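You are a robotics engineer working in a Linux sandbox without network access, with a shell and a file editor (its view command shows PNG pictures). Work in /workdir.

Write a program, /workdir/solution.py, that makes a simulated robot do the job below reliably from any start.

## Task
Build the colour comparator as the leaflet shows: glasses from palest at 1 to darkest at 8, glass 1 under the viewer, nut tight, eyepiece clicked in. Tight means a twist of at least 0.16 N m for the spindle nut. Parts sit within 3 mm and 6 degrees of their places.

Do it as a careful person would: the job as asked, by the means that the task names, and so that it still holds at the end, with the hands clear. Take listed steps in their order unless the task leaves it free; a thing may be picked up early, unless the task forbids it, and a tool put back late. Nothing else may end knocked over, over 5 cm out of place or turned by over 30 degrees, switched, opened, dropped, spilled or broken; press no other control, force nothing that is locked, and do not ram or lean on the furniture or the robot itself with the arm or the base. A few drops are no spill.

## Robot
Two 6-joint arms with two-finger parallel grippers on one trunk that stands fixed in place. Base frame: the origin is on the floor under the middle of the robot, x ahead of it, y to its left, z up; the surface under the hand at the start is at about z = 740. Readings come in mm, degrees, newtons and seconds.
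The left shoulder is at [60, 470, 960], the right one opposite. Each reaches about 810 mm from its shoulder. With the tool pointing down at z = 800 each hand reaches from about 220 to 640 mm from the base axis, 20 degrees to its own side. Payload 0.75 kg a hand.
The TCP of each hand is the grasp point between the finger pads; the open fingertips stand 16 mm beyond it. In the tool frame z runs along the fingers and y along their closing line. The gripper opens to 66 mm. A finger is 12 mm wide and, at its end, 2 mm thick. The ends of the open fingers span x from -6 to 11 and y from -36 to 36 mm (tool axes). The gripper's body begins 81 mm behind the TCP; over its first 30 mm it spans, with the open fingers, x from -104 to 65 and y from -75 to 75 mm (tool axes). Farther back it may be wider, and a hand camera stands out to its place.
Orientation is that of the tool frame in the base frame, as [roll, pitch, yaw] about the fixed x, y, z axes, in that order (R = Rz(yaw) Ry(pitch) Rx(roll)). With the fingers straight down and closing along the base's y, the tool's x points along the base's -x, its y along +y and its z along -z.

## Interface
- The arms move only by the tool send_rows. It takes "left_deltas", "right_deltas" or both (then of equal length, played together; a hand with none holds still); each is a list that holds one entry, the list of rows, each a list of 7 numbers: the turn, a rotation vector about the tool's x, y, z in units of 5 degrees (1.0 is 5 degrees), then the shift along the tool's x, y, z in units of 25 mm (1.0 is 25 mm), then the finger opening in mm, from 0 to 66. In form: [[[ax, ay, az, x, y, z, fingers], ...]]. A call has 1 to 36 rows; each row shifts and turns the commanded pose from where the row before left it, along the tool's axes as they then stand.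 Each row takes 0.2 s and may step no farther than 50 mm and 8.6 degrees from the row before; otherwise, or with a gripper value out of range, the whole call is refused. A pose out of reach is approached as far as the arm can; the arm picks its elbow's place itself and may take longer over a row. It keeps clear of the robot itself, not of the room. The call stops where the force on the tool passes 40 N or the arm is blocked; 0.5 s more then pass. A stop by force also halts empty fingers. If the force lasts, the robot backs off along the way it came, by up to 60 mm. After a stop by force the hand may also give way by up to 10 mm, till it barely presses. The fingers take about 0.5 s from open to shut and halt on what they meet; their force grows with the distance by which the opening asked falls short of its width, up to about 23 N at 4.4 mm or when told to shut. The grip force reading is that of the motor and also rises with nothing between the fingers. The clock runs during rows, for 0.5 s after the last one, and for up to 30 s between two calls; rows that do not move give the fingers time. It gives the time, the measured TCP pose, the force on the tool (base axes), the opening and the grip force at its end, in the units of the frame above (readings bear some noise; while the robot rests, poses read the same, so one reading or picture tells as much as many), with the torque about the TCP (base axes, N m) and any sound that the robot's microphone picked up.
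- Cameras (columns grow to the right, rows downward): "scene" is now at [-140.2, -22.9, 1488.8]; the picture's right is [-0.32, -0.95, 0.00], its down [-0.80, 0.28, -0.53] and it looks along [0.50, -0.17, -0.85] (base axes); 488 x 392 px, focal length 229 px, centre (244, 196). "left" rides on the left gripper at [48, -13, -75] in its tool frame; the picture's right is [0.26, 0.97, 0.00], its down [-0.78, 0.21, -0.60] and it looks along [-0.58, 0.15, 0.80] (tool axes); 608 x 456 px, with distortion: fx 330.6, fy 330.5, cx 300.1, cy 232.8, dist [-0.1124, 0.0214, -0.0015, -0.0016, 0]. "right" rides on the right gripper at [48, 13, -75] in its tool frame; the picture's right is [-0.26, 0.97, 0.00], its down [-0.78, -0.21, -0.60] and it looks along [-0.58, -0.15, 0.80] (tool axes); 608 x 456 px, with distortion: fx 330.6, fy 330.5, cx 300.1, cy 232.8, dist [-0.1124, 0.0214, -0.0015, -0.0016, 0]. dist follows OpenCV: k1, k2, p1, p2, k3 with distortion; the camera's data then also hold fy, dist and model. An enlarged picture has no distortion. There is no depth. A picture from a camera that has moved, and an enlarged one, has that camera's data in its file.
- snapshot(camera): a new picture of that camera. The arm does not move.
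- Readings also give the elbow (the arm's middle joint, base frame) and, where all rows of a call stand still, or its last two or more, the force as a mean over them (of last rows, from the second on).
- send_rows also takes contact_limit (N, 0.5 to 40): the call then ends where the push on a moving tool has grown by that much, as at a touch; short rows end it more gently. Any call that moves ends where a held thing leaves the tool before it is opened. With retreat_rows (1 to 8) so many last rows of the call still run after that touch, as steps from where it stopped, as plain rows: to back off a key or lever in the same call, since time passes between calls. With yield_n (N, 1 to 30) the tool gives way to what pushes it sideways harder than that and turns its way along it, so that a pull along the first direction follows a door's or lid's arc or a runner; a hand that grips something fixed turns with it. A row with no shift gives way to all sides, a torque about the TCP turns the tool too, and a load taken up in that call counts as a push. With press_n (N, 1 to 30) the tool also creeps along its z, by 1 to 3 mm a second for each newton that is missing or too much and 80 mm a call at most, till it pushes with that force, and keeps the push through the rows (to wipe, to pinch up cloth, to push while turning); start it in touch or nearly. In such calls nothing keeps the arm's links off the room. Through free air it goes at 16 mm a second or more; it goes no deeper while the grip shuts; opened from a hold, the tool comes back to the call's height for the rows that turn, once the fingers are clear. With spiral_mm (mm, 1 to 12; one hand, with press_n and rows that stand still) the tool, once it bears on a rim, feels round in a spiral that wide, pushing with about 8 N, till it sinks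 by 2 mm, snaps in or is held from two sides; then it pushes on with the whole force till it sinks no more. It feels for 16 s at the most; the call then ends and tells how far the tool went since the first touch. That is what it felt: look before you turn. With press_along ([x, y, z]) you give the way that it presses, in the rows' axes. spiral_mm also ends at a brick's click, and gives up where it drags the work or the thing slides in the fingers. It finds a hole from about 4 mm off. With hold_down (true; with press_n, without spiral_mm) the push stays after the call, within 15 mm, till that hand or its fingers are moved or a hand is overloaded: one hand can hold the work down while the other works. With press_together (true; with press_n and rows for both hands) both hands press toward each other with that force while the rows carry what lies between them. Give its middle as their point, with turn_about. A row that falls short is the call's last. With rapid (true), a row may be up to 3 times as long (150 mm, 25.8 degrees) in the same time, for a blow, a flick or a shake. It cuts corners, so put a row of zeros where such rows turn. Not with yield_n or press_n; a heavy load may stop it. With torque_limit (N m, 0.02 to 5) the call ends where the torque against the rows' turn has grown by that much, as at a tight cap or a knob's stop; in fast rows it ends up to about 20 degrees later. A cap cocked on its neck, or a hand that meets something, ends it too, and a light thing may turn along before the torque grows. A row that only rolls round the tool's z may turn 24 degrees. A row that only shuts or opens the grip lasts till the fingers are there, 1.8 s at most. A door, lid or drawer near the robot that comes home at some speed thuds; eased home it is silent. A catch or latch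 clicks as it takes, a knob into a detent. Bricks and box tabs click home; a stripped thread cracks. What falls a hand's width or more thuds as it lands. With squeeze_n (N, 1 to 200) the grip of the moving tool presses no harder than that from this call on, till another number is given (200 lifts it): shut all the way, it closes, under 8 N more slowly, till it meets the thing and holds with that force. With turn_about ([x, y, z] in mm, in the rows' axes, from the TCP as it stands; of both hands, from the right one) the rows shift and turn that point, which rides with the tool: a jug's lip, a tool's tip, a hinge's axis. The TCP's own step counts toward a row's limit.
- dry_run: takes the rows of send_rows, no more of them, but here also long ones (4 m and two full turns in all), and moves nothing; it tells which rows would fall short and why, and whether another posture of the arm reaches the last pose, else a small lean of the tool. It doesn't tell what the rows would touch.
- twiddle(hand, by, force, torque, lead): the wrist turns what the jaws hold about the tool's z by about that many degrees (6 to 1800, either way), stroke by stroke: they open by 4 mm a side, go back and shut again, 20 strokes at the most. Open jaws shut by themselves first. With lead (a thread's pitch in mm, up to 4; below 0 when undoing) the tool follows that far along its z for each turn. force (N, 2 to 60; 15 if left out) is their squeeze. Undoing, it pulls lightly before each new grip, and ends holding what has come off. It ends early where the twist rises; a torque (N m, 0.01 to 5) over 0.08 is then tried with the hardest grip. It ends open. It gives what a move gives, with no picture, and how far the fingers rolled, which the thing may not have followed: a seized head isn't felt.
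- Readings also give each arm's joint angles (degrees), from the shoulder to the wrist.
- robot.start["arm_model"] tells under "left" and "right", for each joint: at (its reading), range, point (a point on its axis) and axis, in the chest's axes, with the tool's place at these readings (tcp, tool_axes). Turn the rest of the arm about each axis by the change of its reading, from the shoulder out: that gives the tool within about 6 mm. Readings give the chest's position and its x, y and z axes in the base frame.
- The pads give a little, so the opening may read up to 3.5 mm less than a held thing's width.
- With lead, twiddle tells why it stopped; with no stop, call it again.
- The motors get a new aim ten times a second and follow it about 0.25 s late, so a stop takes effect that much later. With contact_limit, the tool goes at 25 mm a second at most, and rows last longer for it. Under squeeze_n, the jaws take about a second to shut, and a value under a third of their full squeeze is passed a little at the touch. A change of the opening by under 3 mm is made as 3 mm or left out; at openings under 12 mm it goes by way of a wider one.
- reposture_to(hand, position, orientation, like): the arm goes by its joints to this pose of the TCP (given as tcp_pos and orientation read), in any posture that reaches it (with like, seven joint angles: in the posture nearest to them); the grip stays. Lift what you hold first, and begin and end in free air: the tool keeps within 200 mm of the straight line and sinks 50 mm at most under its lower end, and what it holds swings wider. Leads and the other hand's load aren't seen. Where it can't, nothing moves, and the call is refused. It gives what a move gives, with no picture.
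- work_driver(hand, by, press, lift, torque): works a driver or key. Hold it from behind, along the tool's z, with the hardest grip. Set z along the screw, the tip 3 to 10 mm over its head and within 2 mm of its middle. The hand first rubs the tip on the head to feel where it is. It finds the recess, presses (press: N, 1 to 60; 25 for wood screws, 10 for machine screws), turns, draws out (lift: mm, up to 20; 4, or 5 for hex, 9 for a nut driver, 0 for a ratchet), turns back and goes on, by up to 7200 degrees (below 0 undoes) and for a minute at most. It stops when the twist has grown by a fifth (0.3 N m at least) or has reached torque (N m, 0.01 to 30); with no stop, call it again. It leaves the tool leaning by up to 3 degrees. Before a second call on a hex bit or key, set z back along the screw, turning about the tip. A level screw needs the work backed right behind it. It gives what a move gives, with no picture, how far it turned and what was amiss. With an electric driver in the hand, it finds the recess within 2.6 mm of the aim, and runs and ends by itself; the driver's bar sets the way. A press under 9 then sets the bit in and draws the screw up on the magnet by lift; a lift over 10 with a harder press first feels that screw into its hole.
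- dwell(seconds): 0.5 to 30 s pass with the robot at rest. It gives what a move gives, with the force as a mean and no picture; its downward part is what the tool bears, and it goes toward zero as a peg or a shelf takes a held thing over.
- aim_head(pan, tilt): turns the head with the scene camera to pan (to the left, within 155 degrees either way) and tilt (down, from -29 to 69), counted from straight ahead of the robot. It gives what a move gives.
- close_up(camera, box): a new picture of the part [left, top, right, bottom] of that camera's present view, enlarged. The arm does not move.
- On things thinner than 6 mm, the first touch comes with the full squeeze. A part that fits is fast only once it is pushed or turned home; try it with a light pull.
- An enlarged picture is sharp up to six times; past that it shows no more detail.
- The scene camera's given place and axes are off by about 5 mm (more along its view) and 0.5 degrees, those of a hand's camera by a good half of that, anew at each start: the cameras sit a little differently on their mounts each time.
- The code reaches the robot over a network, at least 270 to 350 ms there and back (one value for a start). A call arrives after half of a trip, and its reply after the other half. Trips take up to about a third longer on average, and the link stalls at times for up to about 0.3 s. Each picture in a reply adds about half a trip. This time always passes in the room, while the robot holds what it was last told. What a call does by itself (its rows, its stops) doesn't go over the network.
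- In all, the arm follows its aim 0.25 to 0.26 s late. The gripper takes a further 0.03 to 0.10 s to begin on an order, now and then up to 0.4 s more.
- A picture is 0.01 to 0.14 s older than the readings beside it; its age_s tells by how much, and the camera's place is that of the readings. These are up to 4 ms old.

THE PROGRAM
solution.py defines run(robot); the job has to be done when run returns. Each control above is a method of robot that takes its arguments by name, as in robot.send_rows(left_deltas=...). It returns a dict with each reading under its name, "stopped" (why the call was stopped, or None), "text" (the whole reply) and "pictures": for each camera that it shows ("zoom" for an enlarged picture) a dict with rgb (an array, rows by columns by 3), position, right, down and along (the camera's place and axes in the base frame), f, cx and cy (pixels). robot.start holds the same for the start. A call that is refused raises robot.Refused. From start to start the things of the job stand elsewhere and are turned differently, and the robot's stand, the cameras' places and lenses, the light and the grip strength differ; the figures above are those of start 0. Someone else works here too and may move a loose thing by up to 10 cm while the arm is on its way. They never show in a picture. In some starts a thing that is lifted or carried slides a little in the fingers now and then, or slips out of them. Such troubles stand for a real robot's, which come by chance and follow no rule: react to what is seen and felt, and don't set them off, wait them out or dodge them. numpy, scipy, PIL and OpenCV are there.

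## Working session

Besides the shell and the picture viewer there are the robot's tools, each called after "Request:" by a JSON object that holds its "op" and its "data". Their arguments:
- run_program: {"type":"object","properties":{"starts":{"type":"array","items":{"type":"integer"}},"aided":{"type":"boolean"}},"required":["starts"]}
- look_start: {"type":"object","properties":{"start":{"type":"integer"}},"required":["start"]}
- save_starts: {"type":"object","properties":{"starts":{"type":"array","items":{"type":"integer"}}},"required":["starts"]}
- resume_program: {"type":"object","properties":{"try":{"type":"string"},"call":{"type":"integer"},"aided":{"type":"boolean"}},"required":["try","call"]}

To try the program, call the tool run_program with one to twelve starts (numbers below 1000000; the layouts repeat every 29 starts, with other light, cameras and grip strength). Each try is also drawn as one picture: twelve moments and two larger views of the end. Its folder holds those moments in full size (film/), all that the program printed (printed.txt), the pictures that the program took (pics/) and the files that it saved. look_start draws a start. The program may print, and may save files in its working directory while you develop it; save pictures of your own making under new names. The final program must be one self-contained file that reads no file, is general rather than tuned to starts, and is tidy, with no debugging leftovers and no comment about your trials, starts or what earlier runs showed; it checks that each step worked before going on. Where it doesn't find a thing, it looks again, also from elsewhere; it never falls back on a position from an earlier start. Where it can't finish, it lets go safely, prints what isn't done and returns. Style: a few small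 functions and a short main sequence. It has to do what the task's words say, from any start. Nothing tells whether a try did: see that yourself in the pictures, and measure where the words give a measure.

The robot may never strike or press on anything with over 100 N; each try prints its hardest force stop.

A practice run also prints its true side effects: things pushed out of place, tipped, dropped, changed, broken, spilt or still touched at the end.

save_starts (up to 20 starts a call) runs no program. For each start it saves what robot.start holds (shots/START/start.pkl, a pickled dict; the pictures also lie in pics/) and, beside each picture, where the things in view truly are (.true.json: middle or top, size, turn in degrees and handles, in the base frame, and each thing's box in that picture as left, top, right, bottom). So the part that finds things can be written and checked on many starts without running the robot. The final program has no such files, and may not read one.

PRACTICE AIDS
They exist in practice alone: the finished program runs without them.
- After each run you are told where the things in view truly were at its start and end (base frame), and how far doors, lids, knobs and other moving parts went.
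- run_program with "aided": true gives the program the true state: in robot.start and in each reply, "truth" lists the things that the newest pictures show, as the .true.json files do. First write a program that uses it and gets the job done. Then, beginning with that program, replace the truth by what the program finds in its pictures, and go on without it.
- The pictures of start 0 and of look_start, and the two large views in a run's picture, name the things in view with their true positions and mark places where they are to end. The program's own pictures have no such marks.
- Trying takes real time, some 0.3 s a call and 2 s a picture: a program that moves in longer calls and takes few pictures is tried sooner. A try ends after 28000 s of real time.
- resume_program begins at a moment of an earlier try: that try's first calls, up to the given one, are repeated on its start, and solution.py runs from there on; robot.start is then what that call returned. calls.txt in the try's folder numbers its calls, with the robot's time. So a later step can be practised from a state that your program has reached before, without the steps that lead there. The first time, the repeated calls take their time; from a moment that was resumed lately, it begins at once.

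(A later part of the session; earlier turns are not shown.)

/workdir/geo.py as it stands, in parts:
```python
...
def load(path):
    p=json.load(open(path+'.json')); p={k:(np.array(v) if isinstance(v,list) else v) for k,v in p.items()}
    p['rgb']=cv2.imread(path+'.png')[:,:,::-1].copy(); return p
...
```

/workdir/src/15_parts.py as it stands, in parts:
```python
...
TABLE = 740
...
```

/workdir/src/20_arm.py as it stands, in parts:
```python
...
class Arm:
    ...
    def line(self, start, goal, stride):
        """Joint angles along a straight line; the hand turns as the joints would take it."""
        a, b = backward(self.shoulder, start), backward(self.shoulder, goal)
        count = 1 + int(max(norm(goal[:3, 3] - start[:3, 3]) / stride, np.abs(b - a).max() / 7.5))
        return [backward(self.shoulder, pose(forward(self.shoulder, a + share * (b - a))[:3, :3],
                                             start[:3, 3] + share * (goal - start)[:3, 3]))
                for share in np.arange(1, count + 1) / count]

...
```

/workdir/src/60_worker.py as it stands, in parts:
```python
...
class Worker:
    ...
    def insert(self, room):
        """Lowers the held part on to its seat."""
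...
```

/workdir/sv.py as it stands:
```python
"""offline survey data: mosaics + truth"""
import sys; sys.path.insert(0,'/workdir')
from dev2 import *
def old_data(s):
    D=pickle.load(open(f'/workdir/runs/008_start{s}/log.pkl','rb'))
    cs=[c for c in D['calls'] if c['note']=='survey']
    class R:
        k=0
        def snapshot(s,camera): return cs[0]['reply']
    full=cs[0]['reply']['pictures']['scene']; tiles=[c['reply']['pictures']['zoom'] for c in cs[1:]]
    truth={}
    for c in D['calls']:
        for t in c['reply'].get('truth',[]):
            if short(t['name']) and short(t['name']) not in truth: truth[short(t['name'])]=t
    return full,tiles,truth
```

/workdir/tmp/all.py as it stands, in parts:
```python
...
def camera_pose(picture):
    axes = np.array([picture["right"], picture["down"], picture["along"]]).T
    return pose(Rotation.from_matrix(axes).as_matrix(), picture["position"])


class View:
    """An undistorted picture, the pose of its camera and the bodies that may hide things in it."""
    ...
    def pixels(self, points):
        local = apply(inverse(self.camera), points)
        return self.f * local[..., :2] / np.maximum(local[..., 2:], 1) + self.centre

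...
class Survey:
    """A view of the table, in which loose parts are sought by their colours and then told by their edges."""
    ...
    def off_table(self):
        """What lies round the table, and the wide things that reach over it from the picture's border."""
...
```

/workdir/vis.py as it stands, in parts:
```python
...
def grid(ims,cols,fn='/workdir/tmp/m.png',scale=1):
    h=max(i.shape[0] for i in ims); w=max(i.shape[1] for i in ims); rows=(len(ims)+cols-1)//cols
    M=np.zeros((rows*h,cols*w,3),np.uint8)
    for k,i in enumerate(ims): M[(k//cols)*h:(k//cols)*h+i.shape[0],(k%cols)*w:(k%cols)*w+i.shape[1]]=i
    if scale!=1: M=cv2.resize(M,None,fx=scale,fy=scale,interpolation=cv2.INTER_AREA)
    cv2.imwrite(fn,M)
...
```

```bash
cd /workdir && cat src/70_job*; cat dev2.py; cat vis.py; cat build.py
```

```text
# ---------------------------------------------------------------- the job

class Job:
    """The parts, the two workers and the steps of the leaflet."""

    def __init__(self, robot):
        self.robot, self.parts = robot, make_parts()
        self.base, self.wheel = self.parts["base"], self.parts["wheel"]
        self.workers = [Worker(robot, side, self.parts) for side in ("right", "left")]
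        self.head_error, self.glance, self.stale, self.setbacks = np.eye(4), None, True, 0

    def attempt(self, step, *arguments):
        """Does a step, and after trouble again from a safe state; tells whether it was done."""
        for again in range(6):
            try:
                for worker in self.workers * (again > 0):
                    worker.withdraw()
                if again in (2, 4) and self.glance:
                    self.refresh()
                    self.calibrate()
                step(*arguments)
                return True
            except Trouble as trouble:
                print(f"Trouble: {trouble}.")
                log("TROUBLE", trouble)
                self.stale, self.setbacks = True, self.setbacks + 1
        return False

    def park(self, but=None):
        for worker in self.workers:
            if worker is not but:
                worker.park()
        return but

    def loose(self):
        return [part for part in self.parts.values() if part.anchor and not part.mounted]

    def scene(self, picture):
        return View(picture, self.head_error @ camera_pose(picture))

    def get_bearings(self):
        """Finds the base, and by it the errors of both arms and of the head's camera."""
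        self.park()
        self.robot.aim_head(pan=(0, 8, -8)[self.setbacks % 3], tilt=50)
        view = self.scene(overview(self.robot))
        self.base.pose = Survey(view, []).find(self.base)
        if self.base.pose is None:
            raise Trouble("the base is not to be seen")
        seen = view.fit(self.base.shape, self.base.pose, variances(10, 10, 10, 0.4, 0.4, 1))[0]
        self.calibrate()
        self.head_error = self.base.pose @ inverse(seen)

    def nearest(self, part):
        return sorted(self.workers, key=lambda worker: norm(worker.arm.shoulder - part.pose[:3, 3]))

    def calibrate(self):
        self.base.level()
        for worker, doubt in zip(self.nearest(self.base), (8, 2)):
            self.park(worker).calibrate(variances(doubt, doubt, 1, 0.3, 0.3, doubt / 4), np.roll(VANTAGES, self.setbacks, 0))

    def refresh(self):
        """Surveys the table anew if there was trouble, or if a glance shows that something is no longer in its place."""
        self.park()
        loose = self.loose()
        before, self.glance = self.glance, self.scene(self.robot.snapshot(camera="scene")["pictures"]["scene"])
        if self.stale or disturbed(before, self.glance, loose):
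            survey = Survey(self.scene(overview(self.robot)), [])
            found = survey.find(self.base)
            if found is not None and norm((found - self.base.pose)[:2, 3]) > 6:
                self.base.pose = found @ at(yaw=180 * (found[:3, 0] @ self.base.pose[:3, 0] < 0))
            survey.rule_out(bodies_of(self.parts, *loose))
            for part in survey.place(loose):
                self.seek(part)
            self.stale = False

    def seek(self, part):
        """Looks for a part with the hands' cameras, first where it was last."""
        spots = [np.array([x, y, TABLE]) for y in range(-500, 501, 200) for x in (330, 540)]
        if part.pose is not None:
            part.level()
            spots = sorted([part.pose[:3, 3], *spots], key=lambda spot: norm(spot - part.pose[:3, 3]))
        for spot in spots:
            worker = self.park(self.workers[int(spot[1] > 0)])
            worker.face(spot, *VANTAGES[self.setbacks % 3])
            view = worker.eye.view(spot + [[-400, -400, 0], [400, 400, 0], [400, -400, 0], [-400, 400, 0]])
            fingers = [(solid, worker.arm.hand) for solid in finger_solids(worker.arm.width)]
            if not Survey(view, bodies_of(self.parts, part) + fingers).place([part]):
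                return
        if part.pose is None:
            raise Trouble(f"the {part.name} is not to be seen")

    def carry(self, room, ends):
        """Picks the part up; gives the worker that holds it, or None if the part had to be put down on the way."""
        grasp, hand, stop = route(room, self.workers, ends)
        room.part.tries[grasp] += 1
        self.park(grasp.worker).pick(room.part, hand)
        if stop is None:
            return grasp.worker
        grasp.worker.set_down(room, [stop, *room.free_places()])

    def move_aside(self, part, reserved):
        self.carry(Room(part, bodies_of(self.parts, part), reserved), {})

    def unblock(self, part):
        """Moves aside a loose neighbour, if possible the one that keeps the hands from the part."""
        near = [other for other in self.loose() if 0 < norm((other.pose - part.pose)[:2, 3]) < 200]
        if not near:
            raise Trouble(f"neither hand can get at the {part.name}")
        other = max(near, key=lambda other: len(Room(part, bodies_of(self.parts, part, other)).picks(self.workers)))
        self.move_aside(other, [(Solid(list(itertools.product((-200, 200), (-200, 200), (0, 50)))), at(*part.pose[:3, 3]))])

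    def choose(self, part, options):
        """The worker and the hand's pose for the cheapest of these grasps; the other worker makes room."""
        grasp = min(options, key=lambda grasp: options[grasp][0], default=None)
        if grasp is None:
            raise Trouble(f"neither hand can get at the {part.name}")
        part.tries[grasp] += 1
        return self.park(grasp.worker), options[grasp][1]

    def place_base(self):
        """Pulls the base by its spindle to where the arms can work on it, after clearing its way."""
        base = self.base
        for k in range(12):
            self.refresh()
            shift, obstacles = best_tow(self.parts, self.workers, 2 if k else 4)
            if obstacles:
                self.move_aside(obstacles[0], [(Solid(1.6 * base.shape.solids[0].corners), T) for T in towed(base, shift)])
            elif shift.any():
                self.tow(shift / np.ceil(norm(shift) / 65))
            else:
                return

    def tow(self, shift):
        """Pulls the base a short way; in a long pull the spindle's collar would creep out of the fingers."""
        base = self.base
        worker, hand = self.choose(base, Room(base, bodies_of(self.parts)).options(base.pose, grasps_of(base, self.workers), 5))
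        worker.close_on(base, at(*-1.5 * unit(shift)) @ hand, base)
        base.pose, self.stale = towed(base, shift)[-1], True
        worker.arm.move(at(*(shift + 12 * unit(shift))) @ worker.arm.hand, stride=12, rest=2, gain=0)
        worker.let_go()
        base.tries.clear()

    def bring(self, part):
        """Brings a part on to its seat, by way of other places if no one grasp will do; gives the worker, still gripping."""
        self.refresh()
        for _ in range(5):
            room = Room(part, bodies_of(self.parts, part))
            ends = room.options(part.anchor.pose @ part.seat, grasps_of(part, self.workers, seating=True), 5)
            if not ends:
                raise Trouble(f"neither hand can get at the seat of the {part.name}")
            if not room.picks(self.workers):
                self.unblock(part)
            elif worker := self.carry(room, ends):
                worker.insert(room)
                return worker
        raise Trouble(f"the {part.name} gets no nearer to its seat")

    def mount(self, part):
        worker = self.bring(part)
        if part.name == "nut":
            worker.arm.roll_to(STROKE, torque_limit=0.2)
        worker.let_go()
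        worker.check_seat(part)

    def upright(self, part, roll):
        """The costs and the hands' poses for gripping the part from straight above, with the last joint at that angle."""
        found, above = {}, part.pose @ grasp_of(part, 0)
        for worker in self.workers:
            hand = above @ at(yaw=roll - backward(worker.arm.shoulder, above)[5])
            if np.isfinite(cost := effort(worker.arm, hand, headroom(part))):
                found[Grasp(worker, 0, 0)] = cost, hand
        return found

    def turn_wheel(self, empty):
        """Turns the wheel by its hub till cup 1, which has the green tab, is over the filter."""
        wheel = self.wheel
        worker = self.nearest(wheel)[0]
        for k in range(5):
            self.park(worker).face(wheel.pose[:3, 3], 0, 10, (0, 60, -60)[(k + self.setbacks) % 3])
            worker.check_seat(wheel)
            if empty:
                cup = tabbed_cup(worker.screened(worker.view(wheel), wheel), wheel.pose)
                if cup is None:
                    continue
                wheel.place = wheel.place @ at(yaw=-45 * cup)
            turn = yaw_of(wheel.place)
            if abs(turn) < 1.5:
                return
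            worker, hand = self.choose(wheel, self.upright(wheel, -turn / 2))
            worker.close_on(wheel, hand, wheel)
            turn, wheel.place = yaw_of(wheel.place), wheel.seat
            worker.arm.roll_to(worker.arm.aim[5] + turn)
            worker.let_go()
        raise Trouble("the wheel does not come to cup 1")

    def tighten(self):
        """Screws the nut down stroke by stroke, and then tight."""
        nut = self.parts["nut"]
        self.refresh()
        worker, hand = self.choose(nut, self.upright(nut, -STROKE))
        worker.close_on(nut, hand, self.base)
        arm = worker.arm
        for _ in range(14):
            if (not arm.roll_to(STROKE, torque_limit=0.1) or arm.twist > 0.2) and cinch(arm):
                break
            nut.place = at(z=max(-1, NUT_DOWN - nut.place[2, 3])) @ nut.place
            arm.grip(37)
            arm.roll_to(-STROKE)
            goal = self.upright(nut, -STROKE)[Grasp(worker, 0, 0)][1]
            miss = gap(goal, arm.hand)
            log("  stroke", miss[:3], arm.force)
            if norm(miss[:2]) > 2.5 or miss[2] > 3:
                arm.move(at(z=12) @ goal, stride=15)
            arm.lower(goal, [7, 3, 0.5])
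            arm.grip(0)
            if not worker.holds(nut):
                raise Trouble("the fingers have not shut on the nut")
        else:
            raise Trouble("the nut does not come tight")
        worker.let_go()
        nut.place = nut.seat = at(-40, 0, NUT_DOWN)
        worker.check_seat(nut)

    def click(self):
        """Presses on the eyepiece's rim with the fingertips till it is heard to snap home."""
        eyepiece = self.parts["eyepiece"]
        if any("snap" in worker.arm.heard for worker in self.workers):
            return
        room, grasps = Room(eyepiece, bodies_of(self.parts, eyepiece)), grasps_of(eyepiece, self.workers)
        top = at(z=eyepiece.height - eyepiece.grip) @ eyepiece.pose
        worker, hand = self.choose(eyepiece, room.options(top, [grasp for grasp in grasps if abs(grasp.lean) <= 36]))
        arm, grasp, arm.opening = worker.arm, inverse(eyepiece.pose) @ hand, 22
        worker.hover(eyepiece.anchor, lambda: at(z=26) @ eyepiece.pose @ grasp)
        worker.close_in(eyepiece.pose @ grasp, [16, 9, 4], 2)
        arm.lower(eyepiece.pose @ grasp, [1, -1])
        for newtons in (8, 15, 21, 26, 30):
            if "snap" not in arm.heard:
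                arm.bear(newtons)
                log("  press", newtons, arm.force, gap(arm.hand, eyepiece.pose @ grasp)[:3], arm.heard)
        worker.let_go()
        worker.check_seat(eyepiece)
        if "snap" not in arm.heard:
            raise Trouble("the eyepiece has not clicked")

    def square(self):
        """Sets the viewer straight by a pinch of its free end, for it can swing a little about its post."""
        viewer = self.parts["viewer"]
        worker = self.nearest(viewer)[0]
        for k in range(4):
            self.park(worker).face(viewer.pose[:3, 3], 0, 10, (0, 60, -60)[(k + self.setbacks) % 3])
            worker.check_seat(viewer)
            if abs(yaw_of(viewer.place)) < 2 + 0.3 * k:
                return
            viewer.place = viewer.seat
            room = Room(viewer, bodies_of(self.parts, viewer))
            worker, hand = self.choose(viewer, room.options(viewer.pose @ at(-30), grasps_of(viewer, self.workers), 5))
            worker.close_on(viewer, hand, self.base)
            worker.let_go()
        raise Trouble("the viewer does not come straight")


STROKE, NUT_DOWN = 135, 80


def cinch(arm):
    """Twists on in small steps and lets up again; tells whether the twist got well beyond what is asked."""
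    twists = []
    while len(twists) < 9 and min(twists[-2:], default=0) < 0.27:
        arm.roll_to(arm.aim[5] + 2.5)
        twists.append(arm.twist)
    log("  cinch", np.round(twists, 2))
    arm.roll_to(arm.joints[5])
    return np.mean(sorted(twists)[-2:]) > 0.23


def run(robot):
    job = Job(robot)
    steps = [("finding the base", job.get_bearings), ("placing the base", job.place_base)]
    after = {"wheel": ("finding cup 1", job.turn_wheel, True), "black": ("glass 1 under the viewer", job.turn_wheel, False),
             "nut": ("nut tight", job.tighten), "eyepiece": ("eyepiece clicked in", job.click)}
    for name, part in list(job.parts.items())[1:]:
        steps.append((name + " glass" * (name in GLASSES), job.mount, part))
        if name in after:
            steps.append(after[name])
    steps.append(("viewer set straight", job.square))
    while steps and job.attempt(*steps[0][1:]):
        steps.pop(0)
    for worker in job.workers:
        job.attempt(worker.withdraw)
    print("Not done: " + ", ".join(step[0] for step in steps) if steps else "The colour comparator is built.")
"""dev harness: call counting, checkpoints, logging"""
import sys; sys.path.insert(0,'/workdir')
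from vis import *
import json,time
LIMIT=dict(seconds=600,calls=400)
class Watchdog(BaseException): pass
class Rec:
    def __init__(s,robot,n=0):
        s._r=robot; s.start=robot.start; s.Refused=robot.Refused; s.n=n; s.calls=[]; s.last=robot.start; s.t0=time.time()
    def __getattr__(s,n):
        if n.startswith('__'): raise AttributeError(n)
        def f(**k):
            if time.time()-s.t0>LIMIT['seconds'] or len(s.calls)>LIMIT['calls']: raise Watchdog('out of time')
            r=getattr(s._r,n)(**k); s.n+=1
            s.calls.append(dict(n=s.n,name=n,args=k,reply={a:b for a,b in r.items() if a!='pictures'}))
            if 'clock' in r: s.last=r
            if r.get('heard'): log('   [%d] HEARD'%s.n,r['heard'])
            if r.get('stopped'): log('   [%d] %s STOPPED: %s'%(s.n,n,r['stopped']))
            return r
        return f
class _P(pickle.Pickler):
    def persistent_id(s,o): return 'robot' if isinstance(o,Rec) else None
def save_state(rec,obj,name):
    with open(f'state_{name}.pkl','wb') as f: _P(f).dump((rec.n,obj))
    pickle.dump(rec.calls,open('calls.pkl','wb'))
    log('CHECKPOINT',name,'call',rec.n)
def load_state(rec,path):
    class U(pickle.Unpickler):
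        def persistent_load(s,p): return rec
    rec.n,obj=U(open(path,'rb')).load(); return obj
def truth_parts(start,parts):
    for f in glob.glob(f'/workdir/shots/{start}/pics/*.true.json'):
        for t in json.load(open(f))['things']:
            n=short(t['name'])
            if n: parts[n].pose=true_pose(t,parts[n])
def tr(reply,*names):
    for t in reply.get('truth',[]):
        if short(t['name']) in names: log('   truth',short(t['name']),t['centre'],'yaw',t['yaw'],'tilt',t['tilt'],t['foot_top_z'])
def dev(f):
    def run(robot):
        rec=Rec(robot); trace_fits(log=log)
        try: f(rec)
        except BaseException:
            import traceback; log(traceback.format_exc()); print('EXCEPTION',traceback.format_exc()[-300:])
        pickle.dump(rec.calls,open('calls.pkl','wb'))
    return run
def from_old(robot,path):
    """a Job from a state pickled with the first classes"""
    W=load_state(robot,path); job=Job(robot); old=W['right'].parts
    for w in job.workers:
        o=W[w.arm.side]
        for k in ('opening','offsets','aim','way','joints','width'): setattr(w.arm,k,getattr(o.arm,k))
        for k in ('mount','given_mount','spread','joints','lens'): setattr(w.eye,k,getattr(o.eye,k))
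    for n,p in job.parts.items(): p.pose=old[n].__dict__['pose']
    return job
def hook(robot,max_setbacks=4):
    """logs each step, saves a checkpoint after it, and stops after too many setbacks"""
    import vis
    attempt=Job.attempt
    def traced(self,step,*a):
        name=step.__name__+''.join('_'+str(getattr(x,'name',x)) for x in a)
        log('STEP',name,'clock',robot.last.get('clock'),'call',robot.n,'real %.0f cpu %.0f'%(time.time()-robot.t0,time.process_time()))
        def once(*b):
            if self.setbacks>max_setbacks and step.__name__!='withdraw': raise Watchdog('too many setbacks')
            return step(*b)
        ok=attempt(self,once,*a)
        tr(robot.last,*[x.name for x in a if isinstance(x,Part)],*{'turn_wheel':['wheel','base'],'tighten':['nut','wheel'],'click':['eyepiece'],'place_base':['base']}.get(step.__name__,[]))
        if step.__name__=='get_bearings': log('  offsets',[w.arm.offsets for w in self.workers],'head',gap(self.head_error@self.base.pose,self.base.pose),self.base.pose[:3,3],yaw_of(self.base.pose))
        if step.__name__!='withdraw':
            g=self.glance; save_state(robot,self,name)
        return ok
    Job.attempt=traced
def resume(robot,path,after):
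    """goes on with the steps that follow the step named after"""
    import vis
    job=load_state(robot,path); skip=[True]; traced=Job.attempt; init=Job.__init__
    def attempt(self,step,*a):
        name=step.__name__+''.join('_'+str(getattr(x,'name',x)) for x in a)
        if skip[0]:
            skip[0]=name!=after; return True
        return traced(self,step,*a)
    Job.attempt=attempt; job.setbacks=0
    vis.Job=lambda robot: job
    vis.run(robot)
"""dev: load the src parts into one namespace + drawing helpers"""
import glob,pickle,sys,os
_ns=globals()
for _f in sorted(glob.glob('/workdir/src/*.py')): exec(compile(open(_f).read(),_f,'exec'),_ns)
np.set_printoptions(precision=2,suppress=True,linewidth=170)
def undist(p):
    if 'dist' not in p: return p
    K=np.array([[p['f'],0,p['cx']-.5],[0,p['fy'],p['cy']-.5],[0,0,1]]); K2=K.copy(); K2[1,1]=p['f']
    q=dict(p,rgb=cv2.undistort(p['rgb'],K,np.array(p['dist'],float),None,K2)); del q['dist']; return q
def overlay(view,items,img=None,scale=1,text=''):
    if img is None: img=cv2.resize(view.rgb[:,:,::-1],None,fx=scale,fy=scale,interpolation=cv2.INTER_CUBIC)
    for k,(shape,T) in enumerate(items):
        _,px,_=view.outline(shape,T)
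        for u in px: cv2.circle(img,tuple(int(round(v)) for v in (u+.5)*scale-.5),1,[(0,255,0),(255,0,255),(0,255,255)][k%3],-1)
    if text: cv2.putText(img,text,(3,30),0,.5,(0,0,255),1)
    return img
def grid(ims,cols,fn='/workdir/tmp/m.png',scale=1):
    h=max(i.shape[0] for i in ims); w=max(i.shape[1] for i in ims); rows=(len(ims)+cols-1)//cols
    M=np.zeros((rows*h,cols*w,3),np.uint8)
    for k,i in enumerate(ims): M[(k//cols)*h:(k//cols)*h+i.shape[0],(k%cols)*w:(k%cols)*w+i.shape[1]]=i
    if scale!=1: M=cv2.resize(M,None,fx=scale,fy=scale,interpolation=cv2.INTER_AREA)
    cv2.imwrite(fn,M)
def readpose(r,h): return pose(Rotation.from_euler('xyz',r[h+'_orientation'],degrees=True).as_matrix(), r[h+'_tcp_pos'])
NAMES={'comparator base':'base','daylight filter':'filter','colour wheel':'wheel','wheel cover':'cover','sample cell':'cell','light shield':'shield','prism viewer':'viewer','spindle nut':'nut','eyepiece':'eyepiece'}
def short(n): return NAMES.get(n, n.split()[0] if 'glass' in n else None)
def true_pose(t,part):
    if abs(t['tilt'])>45: return at(*t['centre'],t['yaw']+180)@pose(turn_by([0,t['tilt'],0]))@at(z=-part.height/2)
    return at(*t['centre'][:2],t['foot_top_z'][0],t['yaw'])
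def trace_fits(folder='.',save=True,log=print):
    """logs every View.fit, saves an overlay and the data for replays"""
    orig=View.fit; n=[0]
    def fit(self,shape,expected,spread,*more,**named):
        import time; t=time.process_time(); T,share,I=orig(self,shape,expected,spread,*more,**named); n[0]+=1
        log('  fit%03d %-8s share %.2f n %d'%(n[0],getattr(shape,'name',''),share,len(self.outline(shape,T)[0])),'inn',gap(T,expected).round(1),'sd',np.sqrt(np.diag(spread)).round(1),'%.1fs'%(time.process_time()-t))
        if save:
            cv2.imwrite(f'{folder}/fit{n[0]:03d}.jpg',overlay(self,[(shape,T)],text='%d %.2f'%(n[0],share)))
            pickle.dump(dict(png=cv2.imencode('.png',self.rgb)[1],f=self.f,centre=self.centre,camera=self.camera,screens=[(s.corners,P) for s,P in self.screens],name=getattr(shape,'name',''),expected=expected,spread=spread,T=T,share=share),open(f'{folder}/fit{n[0]:03d}.pkl','wb'))
        return T,share,I
    View.fit=fit
def load_fit(path):
    d=pickle.load(open(path,'rb'))
    d['view']=View(dict(rgb=cv2.imdecode(d['png'],1),f=d['f'],cx=d['centre'][0]+.5,cy=d['centre'][1]+.5),d['camera'],[(Solid(c),P) for c,P in d['screens']])
    return d
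_mp=make_parts
def make_parts():
    P=_mp()
    for n,p in P.items(): p.shape.name=n
    return P

_out=[None]
def log(*a):
    if _out[0] is None: _out[0]=open('out.txt','w')
    print(*a,file=_out[0],flush=True)
"""build.py [dev]: joins src/*.py into solution.py; dev adds the logging harness"""
import glob,re,sys
text='\n\n\n'.join(open(f).read().strip('\n') for f in sorted(glob.glob('/workdir/src/*.py')))+'\n'
text=''.join(l for l in text.splitlines(True) if not re.match(r'\s*log\(',l))
if sys.argv[1:]==['dev']:
    text+='''

import os, sys
if os.path.exists('/workdir/dev2.py'):
    sys.path.insert(0, '/workdir')
    import dev2, vis
    dev2.LIMIT.update(seconds=4200, calls=1500)
    @dev2.dev
    def run(robot):
        dev2.hook(robot, 9); vis.run(robot)
'''
compile(text,'solution.py','exec'); open('/workdir/solution.py','w').write(text); print(len(text.splitlines()),'lines')
```

```bash
cd /workdir && cat svtest.py | head -60; cat mock.py; ls tmp/mos*; ls runs | tail -30
```

```text
from sv import *
import vis,time
lines=[]
vis.log=lambda *a: lines.append(a)
def check(s,m,truth,show=()):
    P=make_parts(); t0=time.time(); lines.clear()
    v=View(m,camera_pose(m)); B=Survey(v,[]).find(P['base']); seen,sh,_=v.fit(P['base'].shape,B,variances(10,10,10,.4,.4,1)); v=View(m,true_pose(truth['base'],P['base'])@inverse(seen)@v.camera); print(lines[-1][2],round(sh,2),seen[2,3].round(),end=' '); t0=time.time(); lines.clear(); miss=Survey(v,[]).place(P.values()); t1=time.time()-t0
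    P={n:p for n,p in P.items() if p.pose is not None and n in truth}
    E={n:gap(p.pose,true_pose(truth[n],p)) for n,p in P.items()}
    mid={n:apply(p.pose,[0,0,p.height/2])-truth[n]['centre'] for n,p in P.items()}
    b=mid['base']; err={n:norm((e-b)[:2]) for n,e in mid.items()}
    ax={n:np.degrees(np.arccos(np.clip(p.pose[:3,2]@true_pose(truth[n],p)[:3,2],-1,1))) for n,p in P.items()}
    bad=[n for n in P if err[n]>9 or ax[n]>12 or (n in('base','viewer') and abs(E[n][5])>6)]+[p.name for p in miss]
    print(s,'%.1fs'%t1,'bad',bad,'worst %.1f'%max(err.values()),'axis %.1f'%max(ax.values()),'low',sorted((float(l[2]),l[1]) for l in lines if 'find' in l[0])[:3])
    for l in lines:
        if l[1] in bad[:2] or l[1] in show: print(*l, truth[l[1]]['centre'] if 'find' in l[0] else '')
if __name__=='__main__':
    for s in range(12): check(s,*pickle.load(open(f'tmp/mos{s}.pkl','rb')))
"""offline smoke test: ideal arms, fits that always agree; usage: mock.py start [chance of a random stop per call]"""
import sys; sys.path.insert(0,'/workdir')
from dev2 import *
import vis,inspect
s=int(sys.argv[1]); chance=float(sys.argv[2]) if sys.argv[2:] else 0; rng=np.random.default_rng(s)
start=pickle.load(open(f'/workdir/shots/{s}/start.pkl','rb')); T0=make_parts(); truth_parts(s,T0)
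mos,tru=pickle.load(open(f'/workdir/tmp/mos{min(s,11)}.pkl','rb'))[:2]
if s<12:
    for n,t in tru.items(): T0[n].pose=true_pose(t,T0[n])
class Mock:
    class Refused(Exception): pass
    def __init__(m):
        m.start=start; m.T={h:readpose(start,h) for h in('left','right')}; m.w=dict(left=66,right=66); m.clock=0; m.strokes=0; m.n=0
    def reply(m,**k):
        r=dict(stopped=None,text='',clock=m.clock); m.clock+=1; m.n+=1
        for h,T in m.T.items():
            r[h+'_tcp_pos']=T[:3,3].tolist(); r[h+'_orientation']=Rotation.from_matrix(T[:3,:3]).as_euler('xyz',degrees=True).tolist()
            r[h+'_width']=m.w[h]; r[h+'_contact_force']=[0,0,0]; r[h+'_moment']=[0,0,0.3*(m.strokes>8)]
        r.update(k); return r
    def send_rows(m,**k):
        h='left' if 'left_deltas' in k else 'right'; rows=k[h+'_deltas'][0]; json.dumps(k); assert 1<=len(rows)<=36
        for r in rows:
            assert norm(r[:3])*5<=8.6 and norm(r[3:6])*25<=50 and 0<=r[6]<=66,r
            m.T[h]=m.T[h]@pose(turn_by(np.array(r[:3])*5),np.array(r[3:6])*25); m.clock+=.2
        frames={f.function:f.frame.f_locals for f in inspect.stack(0)}
        if r[6]>0: m.w[h]=r[6]
        elif 'close_on' in frames: m.w[h]=2*frames['close_on']['part'].radius-1
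        elif 'tighten' in frames: m.w[h]=27
        m.strokes+='torque_limit' in k
        if rng.random()<chance: return m.reply(stopped='a random stop')
        return m.reply(**({'heard':'snap'} if 'click' in frames and 'bear' in frames else {}))
    def aim_head(m,**k): return m.reply()
    def snapshot(m,camera): return m.reply(pictures={camera:start['pictures'][camera]})
    def close_up(m,camera,box):
        json.dumps(box); p=dict(start['pictures'][camera])
        if camera!='scene':
            C=m.T[camera]@inverse(readpose(start,camera))@camera_pose(p); p.update(position=C[:3,3],right=C[:3,0],down=C[:3,1],along=C[:3,2])
        return m.reply(pictures={'zoom':p})
vis.SAG=vis.SAG*0; vis.FRICTION=vis.FRICTION*0; vis.STIFFNESS=vis.STIFFNESS*np.inf
View.fit=lambda v,shape,T,spread:(T,1.0,np.eye(6))
vis.overview=lambda robot: mos
Survey.find=lambda v,part: (part.level() or part.pose) if part.pose is not None else T0[part.name].pose
cups=[3]; vis.tabbed_cup=lambda v,w: cups.pop() if cups else 0
lines=[]; vis.log=lambda *a: lines.append(' '.join(map(str,a)))
m=Mock(); vis.run(m); print(s,'calls',m.n,'clock %.0f'%m.clock,'cpu %.0f'%time.process_time()); open(f"/workdir/tmp/mock{s}.txt","w").write('\n'.join(lines))
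tmp/mos0.pkl
tmp/mos1.pkl
tmp/mos10.pkl
tmp/mos11.pkl
tmp/mos2.pkl
tmp/mos3.pkl
tmp/mos4.pkl
tmp/mos5.pkl
tmp/mos6.pkl
tmp/mos7.pkl
tmp/mos8.pkl
tmp/mos9.pkl
023_start0
023_start3
024_start0
025_start0
026_start0
027_start0
028_start0
029_start0
030_start0
031_start0
032_start0
033_start0
033_start1
033_start2
033_start3
034_start1
034_start2
034_start3
035_start10
035_start11
035_start12
035_start13
035_start14
035_start15
035_start4
035_start5
035_start6
035_start7
035_start8
035_start9
```

```bash
cd /workdir; ls shots | head -40; cat shots/5/pics/*scene*.true.json | head -60
```

```text
0
1
10
11
12
13
14
15
16
17
18
19
2
3
4
5
6
7
8
9
{"time_s": 0.0, "things": [{"name": "comparator base", "centre": [515.0, -128.0, 792.0], "size": [210.0, 132.0, 104.0], "yaw": -96.0, "tilt": 0, "foot_top_z": [740.0, 844.0], "box": [195, 190, 242, 223]}, {"name": "daylight filter", "centre": [366.0, -223.0, 746.0], "size": [30.0, 30.0, 13.0], "yaw": 66.0, "tilt": 0, "foot_top_z": [740.0, 753.0], "box": [243, 222, 250, 228]}, {"name": "colour wheel", "centre": [573.0, 197.0, 750.0], "size": [118.0, 116.0, 19.0], "yaw": -158.0, "tilt": 0, "foot_top_z": [740.0, 759.0], "box": [137, 208, 162, 228]}, {"name": "white glass standard", "centre": [391.0, 281.0, 747.0], "size": [20.0, 20.0, 14.0], "yaw": 130.0, "tilt": 0, "foot_top_z": [740.0, 754.0]}, {"name": "cream glass standard", "centre": [500.0, 17.0, 747.0], "size": [20.0, 20.0, 14.0], "yaw": -80.0, "tilt": 0, "foot_top_z": [740.0, 754.0]}, {"name": "yellow glass standard", "centre": [364.0, 115.0, 747.0], "size": [20.0, 20.0, 14.0], "yaw": 1.0, "tilt": 0, "foot_top_z": [740.0, 754.0]}, {"name": "gold glass standard", "centre": [375.0, 30.0, 747.0], "size": [20.0, 20.0, 14.0], "yaw": -83.0, "tilt": 0, "foot_top_z": [740.0, 754.0]}, {"name":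 "orange glass standard", "centre": [396.0, -28.0, 747.0], "size": [20.0, 20.0, 14.0], "yaw": 33.0, "tilt": 0, "foot_top_z": [740.0, 754.0]}, {"name": "red glass standard", "centre": [605.0, 12.0, 747.0], "size": [20.0, 20.0, 14.0], "yaw": -146.0, "tilt": 0, "foot_top_z": [740.0, 754.0]}, {"name": "brown glass standard", "centre": [470.0, 57.0, 747.0], "size": [20.0, 20.0, 14.0], "yaw": -119.0, "tilt": 0, "foot_top_z": [740.0, 754.0]}, {"name": "black glass standard", "centre": [464.0, 108.0, 747.0], "size": [20.0, 20.0, 14.0], "yaw": 12.0, "tilt": 0, "foot_top_z": [740.0, 754.0]}, {"name": "wheel cover", "centre": [523.0, -356.0, 748.0], "size": [112.0, 112.0, 16.0], "yaw": 1.0, "tilt": 0, "foot_top_z": [740.0, 756.0], "box": [248, 188, 268, 204]}, {"name": "sample cell", "centre": [381.0, -282.0, 777.0], "size": [33.0, 33.0, 75.0], "yaw": 107.0, "tilt": 0, "foot_top_z": [740.0, 815.0], "box": [253, 207, 261, 222]}, {"name": "light shield", "centre": [642.0, -204.0, 775.0], "size": [41.0, 41.0, 70.0], "yaw": 29.0, "tilt": 0, "foot_top_z": [740.0, 810.0], "box": [220, 177, 229, 191]}, {"name": "prism viewer", "centre": [375.0, -523.0, 753.0], "size": [111.0, 52.0, 26.0], "yaw": -101.0, "tilt": 0, "foot_top_z": [740.0, 766.0], "box": [289, 198, 315, 212]}, {"name": "spindle nut", "centre": [351.0, -111.0, 748.0], "size": [28.0, 28.0, 15.0], "yaw": -73.0, "tilt": 0, "foot_top_z": [740.0, 755.0], "box": [221, 231, 227, 238]}]}
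```

```bash
cd /workdir && cat > tmp/a.py <<'EOF'
import sys; sys.path.insert(0,'/workdir')
from vis import *
ims=[]
G=np.stack(np.meshgrid(np.arange(150,950,2.5),np.arange(-900,900,2.5),TABLE,indexing='ij'),-1)[:,:,0]
for s in range(12):
    m,tru=pickle.load(open(f'tmp/mos{s}.pkl','rb'))[:2]
    v=View(m,camera_pose(m)); S=Survey(v,[])
    spots=v.pixels(G).astype(np.float32)
    im=cv2.remap(v.rgb,spots,None,1)[:,:,::-1].copy()
    off=cv2.remap(S.off_table().astype(np.uint8),spots,None,0,borderValue=1)
    c=cv2.findContours(1-off,cv2.RETR_LIST,cv2.CHAIN_APPROX_NONE)[0]
    cv2.drawContours(im,c,-1,(0,0,255),1)
    for x in (275,610): cv2.line(im,(0,int((x-150)/2.5)),(720,int((x-150)/2.5)),(0,255,0),1)
    im=im[::-1,::-1].copy()
    cv2.putText(im,str(s),(5,20),0,.7,(0,255,255),2)
    ims.append(im)
grid(ims,3,'tmp/m.png',0.9)
EOF
python - < tmp/a.py
```

```text
(no output)
```

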